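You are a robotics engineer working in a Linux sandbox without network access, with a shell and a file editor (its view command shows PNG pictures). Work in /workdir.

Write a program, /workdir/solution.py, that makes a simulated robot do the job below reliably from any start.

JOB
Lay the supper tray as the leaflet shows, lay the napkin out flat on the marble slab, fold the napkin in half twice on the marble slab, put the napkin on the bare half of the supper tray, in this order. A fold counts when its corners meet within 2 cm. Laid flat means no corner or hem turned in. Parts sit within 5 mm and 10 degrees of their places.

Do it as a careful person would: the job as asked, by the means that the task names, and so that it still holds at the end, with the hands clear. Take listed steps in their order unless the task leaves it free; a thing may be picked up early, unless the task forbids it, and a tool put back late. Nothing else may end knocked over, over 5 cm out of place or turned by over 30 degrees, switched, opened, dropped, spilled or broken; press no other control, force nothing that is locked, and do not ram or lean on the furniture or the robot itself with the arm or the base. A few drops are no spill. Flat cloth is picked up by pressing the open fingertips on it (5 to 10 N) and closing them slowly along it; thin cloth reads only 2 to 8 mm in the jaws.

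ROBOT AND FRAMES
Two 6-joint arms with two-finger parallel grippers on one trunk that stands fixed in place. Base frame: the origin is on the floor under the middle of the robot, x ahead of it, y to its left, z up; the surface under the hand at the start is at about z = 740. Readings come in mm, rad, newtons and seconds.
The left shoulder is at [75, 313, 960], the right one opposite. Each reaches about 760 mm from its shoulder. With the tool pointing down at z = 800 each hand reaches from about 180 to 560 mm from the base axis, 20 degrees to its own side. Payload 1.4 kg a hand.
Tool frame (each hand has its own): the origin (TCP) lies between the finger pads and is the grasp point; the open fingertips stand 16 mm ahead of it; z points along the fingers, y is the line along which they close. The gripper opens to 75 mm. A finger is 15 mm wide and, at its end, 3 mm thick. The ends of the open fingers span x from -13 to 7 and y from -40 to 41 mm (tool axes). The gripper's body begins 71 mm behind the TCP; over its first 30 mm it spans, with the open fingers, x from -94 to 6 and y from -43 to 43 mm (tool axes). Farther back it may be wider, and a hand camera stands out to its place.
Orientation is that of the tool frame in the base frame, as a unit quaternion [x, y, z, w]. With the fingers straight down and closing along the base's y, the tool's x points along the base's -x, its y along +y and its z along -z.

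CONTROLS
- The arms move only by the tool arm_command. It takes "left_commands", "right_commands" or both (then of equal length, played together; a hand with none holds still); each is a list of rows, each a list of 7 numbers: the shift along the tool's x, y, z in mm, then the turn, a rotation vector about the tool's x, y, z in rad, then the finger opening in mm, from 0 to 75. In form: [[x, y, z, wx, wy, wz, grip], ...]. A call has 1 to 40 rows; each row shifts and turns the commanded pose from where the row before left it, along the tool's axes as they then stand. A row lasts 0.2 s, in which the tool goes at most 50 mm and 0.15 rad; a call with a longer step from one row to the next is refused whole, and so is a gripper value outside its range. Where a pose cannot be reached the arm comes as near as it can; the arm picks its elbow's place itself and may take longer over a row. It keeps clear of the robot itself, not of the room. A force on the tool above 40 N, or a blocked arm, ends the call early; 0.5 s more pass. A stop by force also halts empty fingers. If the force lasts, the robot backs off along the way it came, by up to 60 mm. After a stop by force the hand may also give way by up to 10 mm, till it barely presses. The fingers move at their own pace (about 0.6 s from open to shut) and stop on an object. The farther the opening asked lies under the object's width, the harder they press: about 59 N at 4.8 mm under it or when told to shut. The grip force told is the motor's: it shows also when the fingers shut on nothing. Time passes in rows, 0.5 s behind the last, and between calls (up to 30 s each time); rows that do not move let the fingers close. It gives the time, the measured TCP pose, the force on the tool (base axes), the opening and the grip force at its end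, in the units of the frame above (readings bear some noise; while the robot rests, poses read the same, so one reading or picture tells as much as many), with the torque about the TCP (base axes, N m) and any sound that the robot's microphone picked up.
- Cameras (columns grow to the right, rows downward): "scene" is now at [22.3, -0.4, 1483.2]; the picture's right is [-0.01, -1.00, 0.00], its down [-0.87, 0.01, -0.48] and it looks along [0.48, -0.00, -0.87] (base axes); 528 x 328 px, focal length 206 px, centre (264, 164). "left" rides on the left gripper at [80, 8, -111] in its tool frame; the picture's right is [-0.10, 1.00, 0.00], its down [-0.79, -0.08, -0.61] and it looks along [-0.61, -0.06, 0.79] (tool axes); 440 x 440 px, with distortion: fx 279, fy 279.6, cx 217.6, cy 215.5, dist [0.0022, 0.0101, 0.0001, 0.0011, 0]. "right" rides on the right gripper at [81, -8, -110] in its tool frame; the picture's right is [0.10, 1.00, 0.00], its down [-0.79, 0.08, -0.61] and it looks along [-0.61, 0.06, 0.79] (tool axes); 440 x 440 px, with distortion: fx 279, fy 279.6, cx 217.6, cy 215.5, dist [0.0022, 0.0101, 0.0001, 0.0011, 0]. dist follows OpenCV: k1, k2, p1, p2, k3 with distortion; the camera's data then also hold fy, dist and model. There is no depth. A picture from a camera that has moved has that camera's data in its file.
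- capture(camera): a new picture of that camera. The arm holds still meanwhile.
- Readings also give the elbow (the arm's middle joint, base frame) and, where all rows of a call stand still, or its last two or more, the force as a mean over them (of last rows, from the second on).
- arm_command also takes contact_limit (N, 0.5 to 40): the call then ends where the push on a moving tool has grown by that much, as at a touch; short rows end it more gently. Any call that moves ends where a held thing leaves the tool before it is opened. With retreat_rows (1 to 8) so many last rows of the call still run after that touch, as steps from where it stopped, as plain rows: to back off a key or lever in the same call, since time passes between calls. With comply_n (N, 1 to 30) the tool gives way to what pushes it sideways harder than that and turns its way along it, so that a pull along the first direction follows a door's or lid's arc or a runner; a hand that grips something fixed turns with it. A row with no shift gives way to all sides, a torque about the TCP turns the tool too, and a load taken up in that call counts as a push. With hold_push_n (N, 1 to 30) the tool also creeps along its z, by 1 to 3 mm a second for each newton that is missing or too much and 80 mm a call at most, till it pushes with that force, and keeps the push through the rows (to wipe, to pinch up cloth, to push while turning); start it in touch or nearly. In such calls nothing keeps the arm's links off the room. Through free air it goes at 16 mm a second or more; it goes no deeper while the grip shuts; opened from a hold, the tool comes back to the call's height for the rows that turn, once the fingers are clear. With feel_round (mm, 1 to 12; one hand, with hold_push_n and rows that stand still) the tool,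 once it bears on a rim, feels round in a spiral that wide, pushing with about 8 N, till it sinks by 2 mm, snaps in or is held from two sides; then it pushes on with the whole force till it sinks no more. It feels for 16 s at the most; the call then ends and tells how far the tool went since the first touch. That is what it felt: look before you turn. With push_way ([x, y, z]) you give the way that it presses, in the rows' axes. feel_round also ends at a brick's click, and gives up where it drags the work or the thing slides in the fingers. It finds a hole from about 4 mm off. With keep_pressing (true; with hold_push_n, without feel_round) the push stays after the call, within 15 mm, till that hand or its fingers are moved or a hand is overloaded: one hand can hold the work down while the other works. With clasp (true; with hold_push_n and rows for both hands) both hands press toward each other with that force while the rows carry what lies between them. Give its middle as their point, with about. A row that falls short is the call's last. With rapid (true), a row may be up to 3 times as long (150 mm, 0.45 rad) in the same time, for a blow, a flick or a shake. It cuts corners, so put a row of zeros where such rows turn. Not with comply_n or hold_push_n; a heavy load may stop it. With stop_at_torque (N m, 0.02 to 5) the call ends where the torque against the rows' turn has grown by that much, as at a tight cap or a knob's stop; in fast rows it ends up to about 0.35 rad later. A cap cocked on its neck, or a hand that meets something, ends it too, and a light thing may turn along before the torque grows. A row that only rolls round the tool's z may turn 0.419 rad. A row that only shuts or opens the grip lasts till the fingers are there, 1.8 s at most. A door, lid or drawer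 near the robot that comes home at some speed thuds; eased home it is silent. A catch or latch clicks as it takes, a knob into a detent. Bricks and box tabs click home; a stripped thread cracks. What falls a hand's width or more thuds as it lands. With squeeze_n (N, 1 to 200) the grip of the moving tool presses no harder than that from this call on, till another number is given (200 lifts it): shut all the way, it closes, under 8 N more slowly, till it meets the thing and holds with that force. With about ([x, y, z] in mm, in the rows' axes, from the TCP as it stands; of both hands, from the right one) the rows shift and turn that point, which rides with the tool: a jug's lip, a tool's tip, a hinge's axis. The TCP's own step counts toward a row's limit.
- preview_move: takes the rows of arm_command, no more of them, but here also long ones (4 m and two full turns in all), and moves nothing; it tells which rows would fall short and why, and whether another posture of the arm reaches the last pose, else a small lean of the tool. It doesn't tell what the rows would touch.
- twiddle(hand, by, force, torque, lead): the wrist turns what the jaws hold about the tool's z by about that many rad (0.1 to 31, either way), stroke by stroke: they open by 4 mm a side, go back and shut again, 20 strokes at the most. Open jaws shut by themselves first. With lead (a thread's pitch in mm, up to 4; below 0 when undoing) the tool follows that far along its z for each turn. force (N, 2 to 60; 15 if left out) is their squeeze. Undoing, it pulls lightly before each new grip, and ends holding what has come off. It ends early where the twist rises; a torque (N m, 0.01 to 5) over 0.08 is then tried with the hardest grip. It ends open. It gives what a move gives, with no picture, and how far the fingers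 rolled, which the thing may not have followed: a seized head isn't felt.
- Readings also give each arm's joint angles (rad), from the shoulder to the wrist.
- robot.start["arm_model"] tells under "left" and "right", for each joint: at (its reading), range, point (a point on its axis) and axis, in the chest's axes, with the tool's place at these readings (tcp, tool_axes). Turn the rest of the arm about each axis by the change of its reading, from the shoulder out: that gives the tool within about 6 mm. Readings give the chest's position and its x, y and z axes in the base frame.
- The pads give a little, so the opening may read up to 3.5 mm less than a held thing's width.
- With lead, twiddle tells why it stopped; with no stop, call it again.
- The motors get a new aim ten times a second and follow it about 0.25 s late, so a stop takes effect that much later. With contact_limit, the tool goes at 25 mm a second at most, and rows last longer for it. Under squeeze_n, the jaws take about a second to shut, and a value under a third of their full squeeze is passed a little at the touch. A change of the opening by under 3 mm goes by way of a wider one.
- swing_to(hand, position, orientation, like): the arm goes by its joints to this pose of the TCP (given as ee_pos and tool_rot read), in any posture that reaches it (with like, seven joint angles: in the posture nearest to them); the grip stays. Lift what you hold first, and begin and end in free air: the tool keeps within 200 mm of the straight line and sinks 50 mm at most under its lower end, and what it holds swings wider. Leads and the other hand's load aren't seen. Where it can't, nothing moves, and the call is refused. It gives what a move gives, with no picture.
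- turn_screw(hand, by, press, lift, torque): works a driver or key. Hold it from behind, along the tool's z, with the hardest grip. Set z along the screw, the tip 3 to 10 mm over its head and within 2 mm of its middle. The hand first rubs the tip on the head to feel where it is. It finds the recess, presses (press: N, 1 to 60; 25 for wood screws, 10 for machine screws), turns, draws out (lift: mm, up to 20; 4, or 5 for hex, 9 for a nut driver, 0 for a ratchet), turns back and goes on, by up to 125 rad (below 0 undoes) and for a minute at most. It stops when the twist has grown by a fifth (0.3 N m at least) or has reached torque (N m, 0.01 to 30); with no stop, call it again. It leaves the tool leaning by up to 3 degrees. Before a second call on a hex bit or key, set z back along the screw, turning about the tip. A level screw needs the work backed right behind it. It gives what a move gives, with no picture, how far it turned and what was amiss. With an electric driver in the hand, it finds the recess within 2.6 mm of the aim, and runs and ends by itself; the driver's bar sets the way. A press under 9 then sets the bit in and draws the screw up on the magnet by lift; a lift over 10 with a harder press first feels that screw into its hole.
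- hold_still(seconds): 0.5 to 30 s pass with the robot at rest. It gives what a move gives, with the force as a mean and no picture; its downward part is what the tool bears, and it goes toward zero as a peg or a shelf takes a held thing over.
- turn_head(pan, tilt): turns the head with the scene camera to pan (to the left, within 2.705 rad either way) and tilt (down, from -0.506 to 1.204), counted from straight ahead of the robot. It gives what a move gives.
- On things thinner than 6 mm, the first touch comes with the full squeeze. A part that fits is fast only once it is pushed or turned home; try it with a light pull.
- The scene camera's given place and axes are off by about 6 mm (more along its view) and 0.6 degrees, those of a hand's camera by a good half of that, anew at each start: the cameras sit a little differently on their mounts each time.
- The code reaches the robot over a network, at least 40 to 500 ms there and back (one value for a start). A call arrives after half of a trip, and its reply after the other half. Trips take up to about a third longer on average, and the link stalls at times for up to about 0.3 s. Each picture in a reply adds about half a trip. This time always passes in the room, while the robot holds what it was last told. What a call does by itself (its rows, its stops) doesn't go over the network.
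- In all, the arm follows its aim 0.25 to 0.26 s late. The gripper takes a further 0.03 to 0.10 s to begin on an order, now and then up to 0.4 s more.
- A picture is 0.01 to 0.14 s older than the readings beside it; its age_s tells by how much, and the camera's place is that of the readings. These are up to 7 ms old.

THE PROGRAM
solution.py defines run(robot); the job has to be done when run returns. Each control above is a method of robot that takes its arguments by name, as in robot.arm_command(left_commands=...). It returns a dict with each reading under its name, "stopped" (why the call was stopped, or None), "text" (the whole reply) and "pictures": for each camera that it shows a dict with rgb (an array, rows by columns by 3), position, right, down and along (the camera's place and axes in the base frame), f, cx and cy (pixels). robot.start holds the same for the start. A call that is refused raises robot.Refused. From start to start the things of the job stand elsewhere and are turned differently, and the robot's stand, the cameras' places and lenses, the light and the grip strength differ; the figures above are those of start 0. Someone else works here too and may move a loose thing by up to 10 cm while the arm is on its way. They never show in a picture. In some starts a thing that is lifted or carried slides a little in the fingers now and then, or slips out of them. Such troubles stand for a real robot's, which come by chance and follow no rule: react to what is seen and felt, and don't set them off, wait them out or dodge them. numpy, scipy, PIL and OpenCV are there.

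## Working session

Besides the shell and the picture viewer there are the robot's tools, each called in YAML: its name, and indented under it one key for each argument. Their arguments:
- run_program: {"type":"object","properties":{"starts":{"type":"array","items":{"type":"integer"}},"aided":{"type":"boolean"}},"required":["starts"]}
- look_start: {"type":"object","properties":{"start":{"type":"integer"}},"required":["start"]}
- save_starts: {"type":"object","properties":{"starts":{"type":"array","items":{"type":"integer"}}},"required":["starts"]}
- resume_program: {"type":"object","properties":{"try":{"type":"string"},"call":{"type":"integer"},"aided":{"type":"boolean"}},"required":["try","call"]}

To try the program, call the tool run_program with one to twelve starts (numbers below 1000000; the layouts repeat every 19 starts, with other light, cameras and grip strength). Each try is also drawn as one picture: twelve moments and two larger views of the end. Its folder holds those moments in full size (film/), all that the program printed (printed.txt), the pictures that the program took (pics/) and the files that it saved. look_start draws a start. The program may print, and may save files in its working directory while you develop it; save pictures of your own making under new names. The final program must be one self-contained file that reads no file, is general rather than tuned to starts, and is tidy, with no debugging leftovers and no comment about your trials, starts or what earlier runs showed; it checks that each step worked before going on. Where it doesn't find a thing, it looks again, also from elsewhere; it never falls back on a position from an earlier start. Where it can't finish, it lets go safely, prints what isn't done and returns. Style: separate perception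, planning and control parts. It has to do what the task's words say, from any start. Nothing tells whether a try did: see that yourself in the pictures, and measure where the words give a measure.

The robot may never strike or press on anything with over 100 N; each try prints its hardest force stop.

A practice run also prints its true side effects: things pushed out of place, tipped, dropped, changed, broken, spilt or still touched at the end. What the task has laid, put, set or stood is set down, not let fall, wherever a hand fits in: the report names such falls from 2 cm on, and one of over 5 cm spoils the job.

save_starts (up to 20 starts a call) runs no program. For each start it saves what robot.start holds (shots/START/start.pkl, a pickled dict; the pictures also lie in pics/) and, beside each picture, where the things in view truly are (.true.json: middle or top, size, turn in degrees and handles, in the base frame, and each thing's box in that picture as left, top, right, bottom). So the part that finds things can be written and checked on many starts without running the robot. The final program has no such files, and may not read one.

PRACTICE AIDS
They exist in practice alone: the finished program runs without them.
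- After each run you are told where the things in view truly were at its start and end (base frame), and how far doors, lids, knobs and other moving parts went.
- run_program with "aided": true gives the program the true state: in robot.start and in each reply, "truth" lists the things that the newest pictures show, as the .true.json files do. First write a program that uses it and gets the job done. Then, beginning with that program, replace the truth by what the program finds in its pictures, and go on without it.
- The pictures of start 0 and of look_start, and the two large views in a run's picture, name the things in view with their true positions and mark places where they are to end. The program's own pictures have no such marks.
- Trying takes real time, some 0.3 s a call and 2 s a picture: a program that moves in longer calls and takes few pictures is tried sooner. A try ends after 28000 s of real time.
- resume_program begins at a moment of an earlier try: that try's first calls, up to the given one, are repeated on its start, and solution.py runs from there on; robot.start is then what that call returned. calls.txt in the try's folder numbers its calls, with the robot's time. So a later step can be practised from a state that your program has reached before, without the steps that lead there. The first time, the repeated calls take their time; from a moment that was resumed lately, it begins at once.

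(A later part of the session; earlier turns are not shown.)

```bash
cd /workdir; d=$(ls -d runs/033* | head -1); grep -n -i "spine\|def pat\|crease" $d/solution.py | head; for d in $(ls -d runs/033* | head -6); do echo $d; grep -B5 -A1 "STAGE fold1" $d/out.txt | sed 's/  */ /g' | cut -c1-130; done
```

```text
2059:    def crease(self, start, end, distances, depth):
2173:    W.crease(0,3,(140,45,235),d);W.look(m,(95,165));P('STAGE fold1')
2175:    W.crease(0,1,(70,),d);W.look(m,(95,95));P('STAGE creased')
runs/033_start40
119 watch [170. 187.] [460 440 1 469 150 1 285 151 146 281 433 139] [277 437 139 282 169 141]
122 watch [54. 72.] [459 440 1 469 150 1 401 151 55 393 432 50] [389 437 49 397 172 52]
123 landed [409 437 13 419 174 16] [88, 86] [-2. -2. 2. -2. 6. 5.] [459 440 1 469 150 1 422 152 19 414 433 14] 0.49 773.0
131 swept [469 441 10 478 169 13] [462 437 1 477 153 1 470 152 1 463 428 12] 0.49 756.0
137 LOOK 0.48 [144 290 139 288] [ 8 6 8 10 3 3 4 9] [462 438 1 477 153 1 469 152 1 457 428 12] 0.48 756.0
137 STAGE fold1
142 pressed [462 438 1 477 153 1 470 153 2 456 428 12] 0.49 756.0
148 pressed [462 438 1 477 153 1 470 153 2 456 428 12] 0.49 756.0
153 pressed [462 438 1 477 153 1 470 153 2 456 429 12] 0.49 756.0
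158 LOOK 0.48 [145 291 140 287] [ 5 12 5 13 5 3 3 4] [462 438 1 477 153 1 470 153 2 456 429 12] 0.49 755.0
158 STAGE fold1
164 pinch [(2.5, -2, 0)] [395 181 10] [459 435 1 455 149 1 456 145 21 454 425 12] 0.46 778.0
runs/033_start41
112 watch [185. 184.] [445 473 1 476 187 1 293 168 147 256 443 153] [256 436 139 290 188 141]
115 watch [49. 57.] [438 471 1 477 187 1 415 179 53 391 453 63] [391 446 50 411 201 50]
116 landed [405 447 11 433 202 18] [96, 94] [-2. -2. -0. -2. 6. 7.] [439 471 1 477 187 1 435 180 21 406 453 24] 0.45 772.0
124 swept [463 457 10 493 205 15] [437 472 1 493 193 1 500 197 17 449 461 5] 0.48 757.0
130 LOOK 0.49 [135 292 146 299] [ 4 10 11 4 4 10 3 5] [437 472 1 493 193 1 500 197 17 449 461 5] 0.48 757.0
130 STAGE fold1
135 pressed [436 472 1 491 191 1 492 194 17 446 459 4] 0.48 757.0
140 pressed [436 472 1 490 191 1 488 189 17 446 459 4] 0.48 757.0
146 pressed [435 473 1 490 191 1 488 190 17 441 459 4] 0.49 757.0
151 LOOK 0.48 [137 295 142 291] [ 4 13 9 9 6 9 3 5] [435 473 1 490 191 1 488 190 17 441 459 4] 0.49 757.0
151 STAGE fold1
157 pinch [(1.7, 1, 0)] [419 194 11] [434 458 1 489 180 1 470 170 15 441 443 4] 0.47 767.0
runs/033_start45
127 watch [159. 179.] [440 407 12 262 406 164 254 125 149 424 129 8] [261 407 136 254 142 139]
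130 watch [48. 70.] [441 407 12 372 407 74 367 127 58 423 129 8] [371 408 47 367 147 51]
131 landed [393 409 9 386 147 13] [90, 90] [-4. -0. -2. -1. 6. 2.] [441 407 12 394 407 36 386 128 21 423 128 8] 0.49 776.0
139 swept [448 410 9 437 140 12] [442 410 3 427 420 4 435 140 8 424 128 8] 0.5 756.0
145 LOOK 0.48 [130 283 150 295] [ 1 2 14 8 4 4 3 8] [442 410 3 427 420 4 435 140 8 424 128 8] 0.5 756.0
145 STAGE fold1
148 pressed [440 410 3 425 420 4 434 140 10 424 129 8] 0.5 758.0
153 pressed [440 410 3 425 420 4 433 138 11 423 129 8] 0.5 756.0
158 pressed [435 413 4 415 426 6 431 141 11 421 131 8] 0.49 755.0
163 LOOK 0.48 [135 287 151 289] [ 3 1 16 6 3 4 7 8] [435 413 4 416 426 4 431 141 11 421 131 8] 0.49 756.0
163 STAGE fold1
169 pinch [(2.2, -5, 0)] [360 163 9] [434 406 3 415 416 4 428 138 10 415 140 17] 0.46 778.0
runs/033_start46
122 watch [163. 193.] [478 267 8 286 280 158 292 -15 140 466 -10 16] [285 260 141 287 1 138]
125 watch [30. 60.] [478 267 8 419 284 67 421 -11 51 466 -11 15] [418 265 50 416 6 50]
126 landed [440 264 13 438 5 12] [93, 93] [ 1. -0. 2. -1. 4. 1.] [479 267 7 440 283 31 441 -12 14 467 -11 13] 0.49 771.0
136 swept [508 264 11 500 3 6] [494 265 5 481 282 1 489 -8 6 476 -14 5] 0.5 764.0
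142 LOOK 0.49 [139 299 143 296] [ 8 6 14 13 4 7 3 4] [494 265 5 481 282 1 477 -6 22 474 -14 9] 0.5 764.0
142 STAGE fold1
147 pressed [494 265 5 481 281 1 476 -6 22 474 -14 9] 0.5 765.0
153 pressed [494 265 5 481 282 1 474 -7 22 472 -14 10] 0.51 764.0
159 pressed [487 271 7 470 287 1 475 -4 21 473 -10 10] 0.51 761.0
164 LOOK 0.5 [141 308 147 285] [ 6 8 17 3 4 10 5 5] [487 271 6 470 287 1 475 -4 21 473 -10 10] 0.51 761.0
164 STAGE fold1
170 pinch [(2.5, -9, 0)] [408 14 12] [486 260 4 470 274 1 473 -3 25 459 -14 16] 0.46 768.0
runs/033_start48
99 watch [187. 172.] [473 376 1 473 89 1 294 98 165 286 377 142] [286 369 141 291 113 145]
102 watch [59. 45.] [472 376 1 473 89 1 407 94 67 414 374 50] [413 369 49 406 112 48]
103 landed [435 369 12 428 113 14] [93, 92] [ 0. 1. 1. -1. 5. 3.] [473 376 1 473 89 1 429 95 34 436 375 13] 0.49 774.0
111 swept [495 371 12 486 111 15] [474 375 1 469 86 1 465 81 11 465 368 18] 0.5 758.0
117 LOOK 0.48 [137 296 141 283] [3 8 6 6 4 3 2 2] [474 375 1 469 86 1 465 81 11 465 368 18] 0.5 758.0
117 STAGE fold1
122 pressed [474 375 1 469 86 1 465 81 11 465 368 18] 0.5 758.0
128 pressed [474 375 1 469 86 1 465 81 11 465 368 18] 0.5 758.0
134 pressed [474 375 1 469 86 1 465 81 11 465 368 18] 0.5 758.0
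139 LOOK 0.5 [145 305 141 287] [ 3 13 4 6 4 4 2 2] [474 375 1 469 86 1 465 81 11 465 368 18] 0.5 758.0
139 STAGE fold1
145 pinch [(1.9, -9, 0)] [398 104 11] [474 369 1 471 80 1 457 76 25 465 360 18] 0.49 769.0
runs/033_start51
104 watch [173. 193.] [473 411 1 465 127 1 283 130 141 277 414 140] [280 400 139 280 151 141]
107 watch [43. 61.] [471 411 1 465 127 1 404 126 50 407 408 51] [410 395 50 402 147 53]
108 landed [429 394 12 423 146 16] [92, 91] [-4. -0. 1. -0. 4. 5.] [471 411 1 465 127 1 425 125 13 426 407 13] 0.5 774.0
115 swept [493 396 10 478 140 6] [472 411 1 471 129 0 474 127 1 457 408 14] 0.49 755.0
121 LOOK 0.5 [140 297 145 295] [ 6 1 15 5 3 7 4 3] [472 411 1 470 128 1 469 126 12 457 408 14] 0.49 755.0
121 STAGE fold1
124 pressed [472 411 1 470 128 1 469 126 12 457 408 14] 0.49 755.0
130 pressed [472 411 1 470 128 1 469 126 12 457 408 14] 0.5 755.0
136 pressed [472 411 1 470 128 1 469 126 12 457 408 14] 0.5 754.0
141 LOOK 0.49 [141 294 140 294] [5 1 9 7 3 3 4 2] [472 411 1 470 128 1 469 126 12 457 408 14] 0.5 754.0
141 STAGE fold1
145 pinch [(2.4, 1, 0)] [399 144 10] [468 407 1 449 125 1 455 124 29 454 401 14] 0.47 769.0
```

```bash
cd /workdir; wc -l dev/p*.py dev/x_*.py; cat b.sh
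```

```text
   284 dev/p0_geometry.py
   271 dev/p1_views.py
   325 dev/p2_things.py
   214 dev/p3_napkin.py
   127 dev/p4_planning.py
    89 dev/p5_a_itemplan.py
   110 dev/p5_clothplan.py
   178 dev/p6_control.py
   178 dev/p7_hands.py
   242 dev/p8_items.py
   311 dev/p9_cloth.py
    57 dev/p9z_job.py
    14 dev/pv.py
    21 dev/pz.py
    77 dev/x_base.py
    45 dev/x_cal.py
    19 dev/x_close.py
     3 dev/x_cloth.py
    75 dev/x_clothlib.py
     9 dev/x_f2.py
     4 dev/x_full.py
    38 dev/x_hang.py
     8 dev/x_items.py
    56 dev/x_lib2.py
    24 dev/x_meas.py
    40 dev/x_pin.py
     6 dev/x_prev.py
    21 dev/x_shuf.py
  2846 total
cd /workdir/dev; cat p[0-9]*.py x_base.py "$@" devlog.py > ../solution.py; python3 -m py_compile ../solution.py; date
rm -rf /workdir/tmp/lock*
```

```bash
cd /workdir; cat dev/p9_cloth.py
```

```text
# ======================================================================================
# The job: the napkin
# ======================================================================================

STUB = 30.0             # this much of a pinched hem stands between the fingers
TAUT = 9.0              # each hand is told to go this much farther than a held hem lets it


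class NapkinWork:
    """Corners are counted anticlockwise from the near right one."""

    def __init__(self, hands, table, tray):
        self.hands, self.slab, self.tray = hands, table.slab.middle, tray
        self.turned, self.mishaps = False, 0
        board_edge = table.board.middle[1] - np.abs(table.board.axes[1]) @ table.board.half
        left = min(self.slab[1] + 15, board_edge - 160, 285)
        self.middle = at_height([max(402, self.slab[0] - 42), max(left, self.slab[1] - 45)], TABLE_Z)

    def look(self, middle=None, half=(165, 165)):
        """Looks where the napkin should be; if it isn't all there, looks again where it is seen."""
        hands, middle = self.hands, self.middle if middle is None else middle
        for _ in range(2):
            hands.park(hands.right)
            points = middle + np.array(combinations(*np.outer(half, np.linspace(-1, 1, 7)), [0])).T
            views = hands.look_at(hands.left, points, 130 + 1.45 * max(half), 0)
            self.views = views  #D
            try:
                self.napkin = Napkin(views, middle, self.tray.box())
                if self.napkin.all_seen:
                    break
            except Trouble:
                middle = at_height(self.slab - [0, 110, 0], TABLE_Z)
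                self.napkin = Napkin(hands.look_over(middle - [220, 380, 0], middle + [220, 380, 0]), middle, self.tray.box(), 420)
            P('AGAIN', self.napkin.middle - middle)  #D
            middle = at_height(self.napkin.middle, middle[2])
        return self.napkin

    def plan_hems(self, takes, laters, bite=28.0, dip=0.5):
        """Pinches for the left hand or for both. A take is a corner, its neighbour, and the distance from the corner.

        The inner finger comes down a bite from the hem; after a mishap the pinch is varied."""
        bite, dip, further = np.array([bite, dip, 0]) + [(0, 0, 0), (0, 0, 4), (4, -1, 8), (-3, 1.5, 0)][self.mishaps % 4]
        hems = [self.napkin.hem_point(corner, toward, distance + further) for corner, toward, distance in takes]
        wishes = [(point + (bite / 2 - 6) * inward, inward, later) for (point, inward), later in zip(hems, laters)]
        return self.hands.plan_touches(self.hands.both[:len(takes)], wishes, pinch_track(bite + 12, bite / 2 - 1, dip))

    def lay_down(self, arm):
        hands, closing = self.hands, way(heading(arm.axes()[:, 1]))
        outward = closing * np.sign(closing @ (arm.tips() - self.napkin.middle))
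        if arm.tips()[2] > TABLE_Z + 60:
            outward = unit([-1, 0.7 if arm is hands.left else -0.7, 0])
            hands.park(hands.other(arm))
            hands.carry([arm], [[(self.middle + d * outward + z * UP, arm.axes())] for d, z in ((-60, 240), (130, 12))], 20)
        hands.let_go([arm], outward)

    def put_down(self):
        """After a mishap: a hand that still holds cloth lays it down, and both hands rise."""
        for arm in sorted(self.hands.both, key=Arm.holds):
            if arm.holds():
                with suppress(Trouble):
                    self.lay_down(arm)
            if arm.holds() or arm.tips()[2] < TABLE_Z + 65:
                arm.set_grip([15, 30, 45])
                with suppress(Trouble):
                    self.hands.shift([arm], 55 * UP, 12)

    def draw_out(self):
        """Pulls the crumpled napkin by its far left part, so that two corners lie apart and within reach."""
        hands, arms, napkin = self.hands, [self.hands.left], self.napkin
        inward = unit(napkin.middle - napkin.corners[2])
        point = napkin.corners[2] + 30 * inward
        hands.pinch(arms, hands.plan_touches(arms, [(point, inward, None)], pinch_track(50, 1, 0), 1))
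        pull = self.middle + [70, 112, 0] - point
        hands.glide(arms, [0.1 * pull + 20 * UP, 0.95 * pull + 20 * UP, pull], 15)
        hands.glide(arms, [30 * UP, 80 * UP], 10, [15, 30, 45])

    def plan_spread(self, first, second, insets):
        chord = wrap(heading(self.napkin.corners[first] - self.napkin.corners[second]) - np.pi / 2)
        takes = [(first, second, insets[0]), (second, first, insets[1])]
        inwards = np.array([heading(self.napkin.hem_point(*take)[1]) for take in takes])
        turns = -chord - wrap(inwards - chord, np.pi)
        laters = [(self.middle + [-120, y, 0], angle, 0) for y, angle in zip((110, -110), inwards + turns)]
        return self.plan_hems(takes, laters), turns, NAPKIN_SIDE - sum(insets)

    def spread(self):
        """Lifts the napkin by two corners, lets it hang with a taut hem and lays it down toward the robot."""
        hands, arms, middle = self.hands, self.hands.both, self.middle
        plan, turns, width = self.choose_spread()
        starts, held = hands.pinch(arms, plan)
        between, centre = starts[0] - starts[1], starts.mean(0)
        chord, half = wrap(heading(between) - np.pi / 2), norm(between) / 2 + 4

        def station(point, share=1.0):
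            across = half * way((1 - share) * chord + np.pi / 2)
            return [(point + side * across, about(UP, share * turned) @ axes) for side, turned, axes in zip((1, -1), turns, held)]

        above, hang = at_height(centre + 70 * unit(self.napkin.middle - centre), 880), middle + [80, 0, 300]
        hands.carry(arms, [station(above, 0), station(at_height((above + middle) / 2, 980), 0.4),
                           station(middle + [20, 0, 290], 0.8), station(hang)], 25)
        while (arms[1].miss() - arms[0].miss())[1] / 2 < TAUT - 2 and half < width / 2 + TAUT:
            half = min(half + 8, width / 2 + TAUT)
            hands.carry(arms, [station(hang)], 6)
        path = [(168, 295), (166, 266), (105, 242), (22, 158), (-58, 78), (-122, 10)]
        hands.carry(arms, [station(middle + [x, 0, z]) for x, z in path], 15)
        hands.let_go(arms, way(np.pi), length=37)
        self.turned = self.napkin.area > 0.6 * NAPKIN_SIDE ** 2

    def turn_hem_out(self):
        """Both hands scoop the near hem outward, where it has fallen back over the cloth."""
        hems = [self.napkin.hem_point(*take) for take in ((3, 0, 40), (0, 3, 40))]
        depths = np.clip((NAPKIN_SIDE - self.napkin.sides()[[2, 0]]) / 2 + 24, 36, 50)
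        self.hands.smooth(self.hands.both, [(point + depth * inward, -inward) for (point, inward), depth in zip(hems, depths)], SCOOP)

    def stroke(self, point, outward, track=STROKE):
        """Strokes with the nearer hand, or with the other if that one can't."""
        for arm in sorted(self.hands.both, key=lambda arm: norm(point - arm.model.kin.base)):
            try:
                self.hands.park(self.hands.other(arm))
                return self.hands.smooth([arm], [(point, outward)], track)
            except Trouble as trouble:
                P("TROUBLE stroke", trouble)  #D
                self.put_down()

    def iron_corner(self, corner, dent):
        (point, first), (_, second) = [self.napkin.hem_point(corner, (corner + side) % 4, 0) for side in (1, -1)]
        inward = unit(first + second)
        self.stroke(point + max(48, 1.6 * dent + 12) * inward, -inward)

    def iron_corners(self):
        for corner, dent in enumerate(self.napkin.dents()[0]):
            if dent > 12:
                self.iron_corner(corner, dent)

    def lay_flat(self, steps=()):
        steps, self.turned = list(steps), False
        for _ in range(14):
            napkin = self.look()
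            right, far, left, near = napkin.sides() / NAPKIN_SIDE
            if self.turned and napkin.is_spread() and steps[-2:] != [self.iron_corners] * 2:
                if napkin.dents()[0].max() < (20 if steps[-1] == self.iron_corners else 12):
                    return
                steps.append(self.iron_corners)
            elif self.mishaps and norm(napkin.middle - self.middle) > 70 / self.mishaps and steps[-1] != self.centre:
                steps.append(self.centre)
            elif not steps or napkin.area < 0.6 * NAPKIN_SIDE ** 2 and steps[-3:] == [self.spread] * 3:
                steps.append(self.draw_out)
            elif min(far, near) > 0.92 and 0.76 < min(right, left) < 0.93 and steps[-2:] != [self.turn_hem_out] * 2:
                steps.append(self.turn_hem_out)
            else:
                steps.append(self.spread)
            P("STEP", steps[-1].__name__)  #D
            self.attempt(steps[-1])
        raise Trouble("the napkin doesn't lie flat")

    def slide(self, shift):
        """Presses both fingertips on the napkin's leading side and draws it along."""
        napkin, ahead = self.napkin, unit(shift)
        point = napkin.middle + 0.55 * min(((napkin.hull - napkin.middle) @ ahead).max(), 160) * ahead
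        P('SLIDE', shift)  #D
        self.hands.smooth([self.hands.left], [(point, ahead)], np.array([[0, 0, 0, 50], [norm(shift), 0, 0, 50]]))

    def centre(self):
        self.slide(self.middle - self.napkin.middle)

    def attempt(self, step):
        try:
            step()
            self.mishaps = 0
        except Trouble as trouble:
            P("TROUBLE", trouble, [a.stopped for a in self.hands.both])  #D
            self.mishaps += 1
            self.put_down()
        return not self.mishaps

    def choose_spread(self):
        napkin = self.napkin
        crumpled = napkin.area < 0.6 * NAPKIN_SIDE ** 2
        for first, second in [(3, 0), (1, 0), (0, 1)] if crumpled else [(1, 0), (0, 1), (3, 0)]:
            try:
                return self.plan_spread(first, second, (32, 12) if crumpled else (12, 12))
            except Trouble:
                continue
        raise Trouble("no two corners are within reach")

    def fold(self, arms, takes, lift, drag, bite, dip, stubs, aside, height, lean):
        """Takes an edge over to the opposite one, and follows that one if it slides meanwhile."""
        hands, napkin = self.hands, self.napkin
        goals, inwards = np.swapaxes([napkin.hem_point((2 * a - b) % 4, (a + 2) % 4, distance) for a, b, distance in takes], 0, 1)
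        ahead = -unit(inwards.sum(0))
        across, sides = np.cross(UP, ahead), np.linspace(1, -1, len(arms))[:, None] * (len(arms) - 1)
        laters = [(goal - (drag + 20) * ahead + 20 * UP, heading(ahead), 2) for goal in goals]
        starts, held = hands.pinch(arms, self.plan_hems(takes, laters, bite, dip))
        if max(arm.opening for arm in arms) > 5.5:
            raise Trouble("the cloth is wedged between the fingertips")
        if len(arms) == 1 and arms[0].opening < 1.85 and self.mishaps < 2:
            raise Trouble("the fingers hold one layer only")
        held = [about(UP, wrap(heading(ahead) - heading(axes[:, 1]), np.pi)) @ axes for axes in held]

        def go(ends, forward, *path, step=10):
            hands.carry(arms, [[(end + d * forward + z * UP, about(np.cross(UP, forward), share * lean) @ axes)
                                for end, axes in zip(ends, held)] for d, z, share in path], step)

        def follow(views, known):
            return [napkin.motion([view], ahead, *motion) for view, motion in zip(views, known)]

        def landing():
            ends = np.array([spin @ goal + shift for goal, (spin, shift) in zip(goals, motions)])
            leftward = unit(ends[0] - ends[-1] + motions[0][0] @ across)
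            forward = np.cross(leftward, UP)
            return ends.mean(0) + (sides * half + aside) * leftward - np.outer(stubs, forward), forward

        go(starts + TAUT * sides * across, ahead, *lift)
        views = [arm.look() for arm in arms]
        motions = follow(views, [napkin.motion(views, ahead, np.eye(3), -drag * ahead, 7.5 + drag / 2.4)] * len(arms))
        watched(napkin, motions, goals, arms)  #D
        if len(arms) == 1 and napkin.still_lies(views[0], takes[0][0]):
            go(starts, ahead, (30, 50, 0), (0, 11, 0))
            hands.let_go(arms, -ahead, 10)
            raise Trouble("a layer of the napkin stayed behind")
        half = norm(arms[0].tips() + arms[0].miss() - arms[-1].tips() - arms[-1].miss()) / 2 + 2
        free = NAPKIN_SIDE / 2 - STUB
        go(*landing(), (4 - free, free - 6, 0.2), (-0.55 * free, 0.78 * free, 0.55), (-0.27 * free, 0.43 * free, 0.9))
        motions = follow([arm.look() for arm in arms], motions)
        watched(napkin, motions, goals, arms)  #D
        ends, forward = landing()
        go(ends, forward, (-10, height + 10, 1), (-3, height, 1), (0, height, 1), step=5)
        for arm in arms:
            arm.settle(1.5, 3)
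        hands.let_slip(arms, forward)
        return ends + np.outer(stubs, forward), forward

    def even_up(self, times, level=TABLE_Z, allowed=6):
        """Works the top layer outward wherever it stays short of the lower ones at the corners."""
        places = [(2, 1), (2, 3), (1, 2), (1, 0)][:4 // times]
        for _ in range(3):
            P('GAPS', np.round([self.napkin.shortfall(*place, self.flat, times)[0] for place in places]))  #D
            gap, point, inward = max((self.napkin.shortfall(*place, self.flat, times) for place in places), key=lambda found: found[0])
            if not allowed < gap < 45:
                break
            point = at_height(point, level + 1)
            plog('even', round(gap), np.round(inward[:2]))  #D
            if self.V['fence'] and gap < 14:  #D
                self.stroke(point + (gap / 2 + 1) * inward, -inward, np.array([[0, 0, -.05, gap + 11], [gap / 2 + 4, 0, -.05, 3]]))  #D
            else:  #D
                self.stroke(point + (gap + 11.5 - min(gap, 18) / 2) * inward, -inward, shuffle_track(min(gap, 18)))
            self.look(at_height(self.napkin.middle, level), (95, 25 + 140 / times))
        P('STAGE even%d' % (times + (level > TABLE_Z)))  #D

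    def fold_away(self):
        """The first fold: both hands take the near hem to the far one."""
        hands, self.flat = self.hands, self.napkin.weave
        lacking = at_height([258, self.tray.pose[0][1] + 148, 0] - self.napkin.frame()[[0, 3]].min(0), 0)
        if lacking.max() > 18:
            self.slide(np.maximum(lacking, 0))
            self.look()
        hems, forward = self.fold(hands.both, [(3, 0, 19), (0, 3, 24)], lift=[(0, 25, 0), (0, 80, 0), (0, 160, 0), (15, 124, 0)],
                                  drag=92, bite=29, dip=0.5, stubs=(19, 35), aside=4, height=17, lean=0)
        self.attempt(lambda: hands.smooth(hands.both, [(hem - 60 * forward + UP, forward) for hem in hems]))
        self.look(hems.mean(0) - 70 * forward, (95, 165))
        P('STAGE fold1')  #D

    def fold_leftward(self):
        """The second fold: the left hand takes both layers of the right edge to the left one."""
        self.even_up(1)
        (hem,), forward = self.fold([self.hands.left], [(0, 1, 76)], lift=[(0, 25, 0), (30, 62, 0), (80, 85, 0)],
                                    drag=9, bite=33, dip=2, stubs=(35,), aside=-2, height=25, lean=1.1)
        napkin = self.look(hem - 70 * forward, (95, 95))
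        P('STAGE fold2')  #D
        point, inward = napkin.hem_point(2, 3, 25)
        outward = unit(0.6 * np.cross(UP, inward) - inward)
        for distance in (115, 55) if napkin.evenness(2, 65, 85) < 0.27 else (60,):
            self.stroke(point - distance * outward + 2 * UP, outward)
        self.look(napkin.middle + 15 * outward, (95, 95))
        P('STAGE ironed', self.napkin.is_folded(2))  #D

    def move_to_tray(self):
        """Takes the folded napkin by its closed corner and draws it over the tray's rim."""
        hands, arms, frame, bare = self.hands, [self.hands.left], self.napkin.frame(), self.tray.point([-56, 11, 0])
        inward, ahead = unit(frame[2] - frame[0]), way(-0.75 * np.pi)
        wish = frame[0] + 13 * inward, inward, (bare, heading(-ahead), 0)
        (start,), (held,) = hands.pinch(arms, hands.plan_touches(arms, [wish], pinch_track(48, 24, 2), 10))
        held = about(UP, wrap(heading(-ahead) - heading(inward))) @ held
        goal = at_height(bare + 73 * ahead, TABLE_Z)
        path = [start + [0, -20, 40], goal - 55 * ahead + [0, 140, 46], goal - 55 * ahead + 46 * UP, goal + 20 * UP]
        hands.carry(arms, [[(point, held)] for point in path if point[1] < start[1] or point is path[-1]], 12)
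        hands.let_go(arms, ahead, 19, 30)

    def fold_twice(self):
        for _ in range(10):
            if self.napkin.is_folded(2):
                return self.even_up(2)
            step = self.fold_leftward if self.napkin.is_folded(1) else self.fold_away if self.napkin.is_spread() else None
            if not step and self.napkin.area < 0.6 * NAPKIN_SIDE ** 2:  #D
                raise Trouble("NOT FOLDED")  #D
            if not step:
                self.lay_flat([self.fold_away])
            elif not self.attempt(step):
                self.look(self.napkin.middle)
        raise Trouble("the napkin's corners don't meet")

    def put_on(self, tray):
        self.tray, bare = tray, tray.point([-64, 0, TRAY_FLOOR])
        for _ in range(4):
            moved = self.attempt(self.move_to_tray)
            napkin = self.look(bare if moved else self.napkin.middle, (95, 95))
            P('STAGE tray', napkin.middle - bare, napkin.sides())  #D
            if np.abs(napkin.middle - bare)[:2].max() < 30:
                return self.even_up(2, bare[2])
        raise Trouble("the napkin isn't on the tray's bare half")
```

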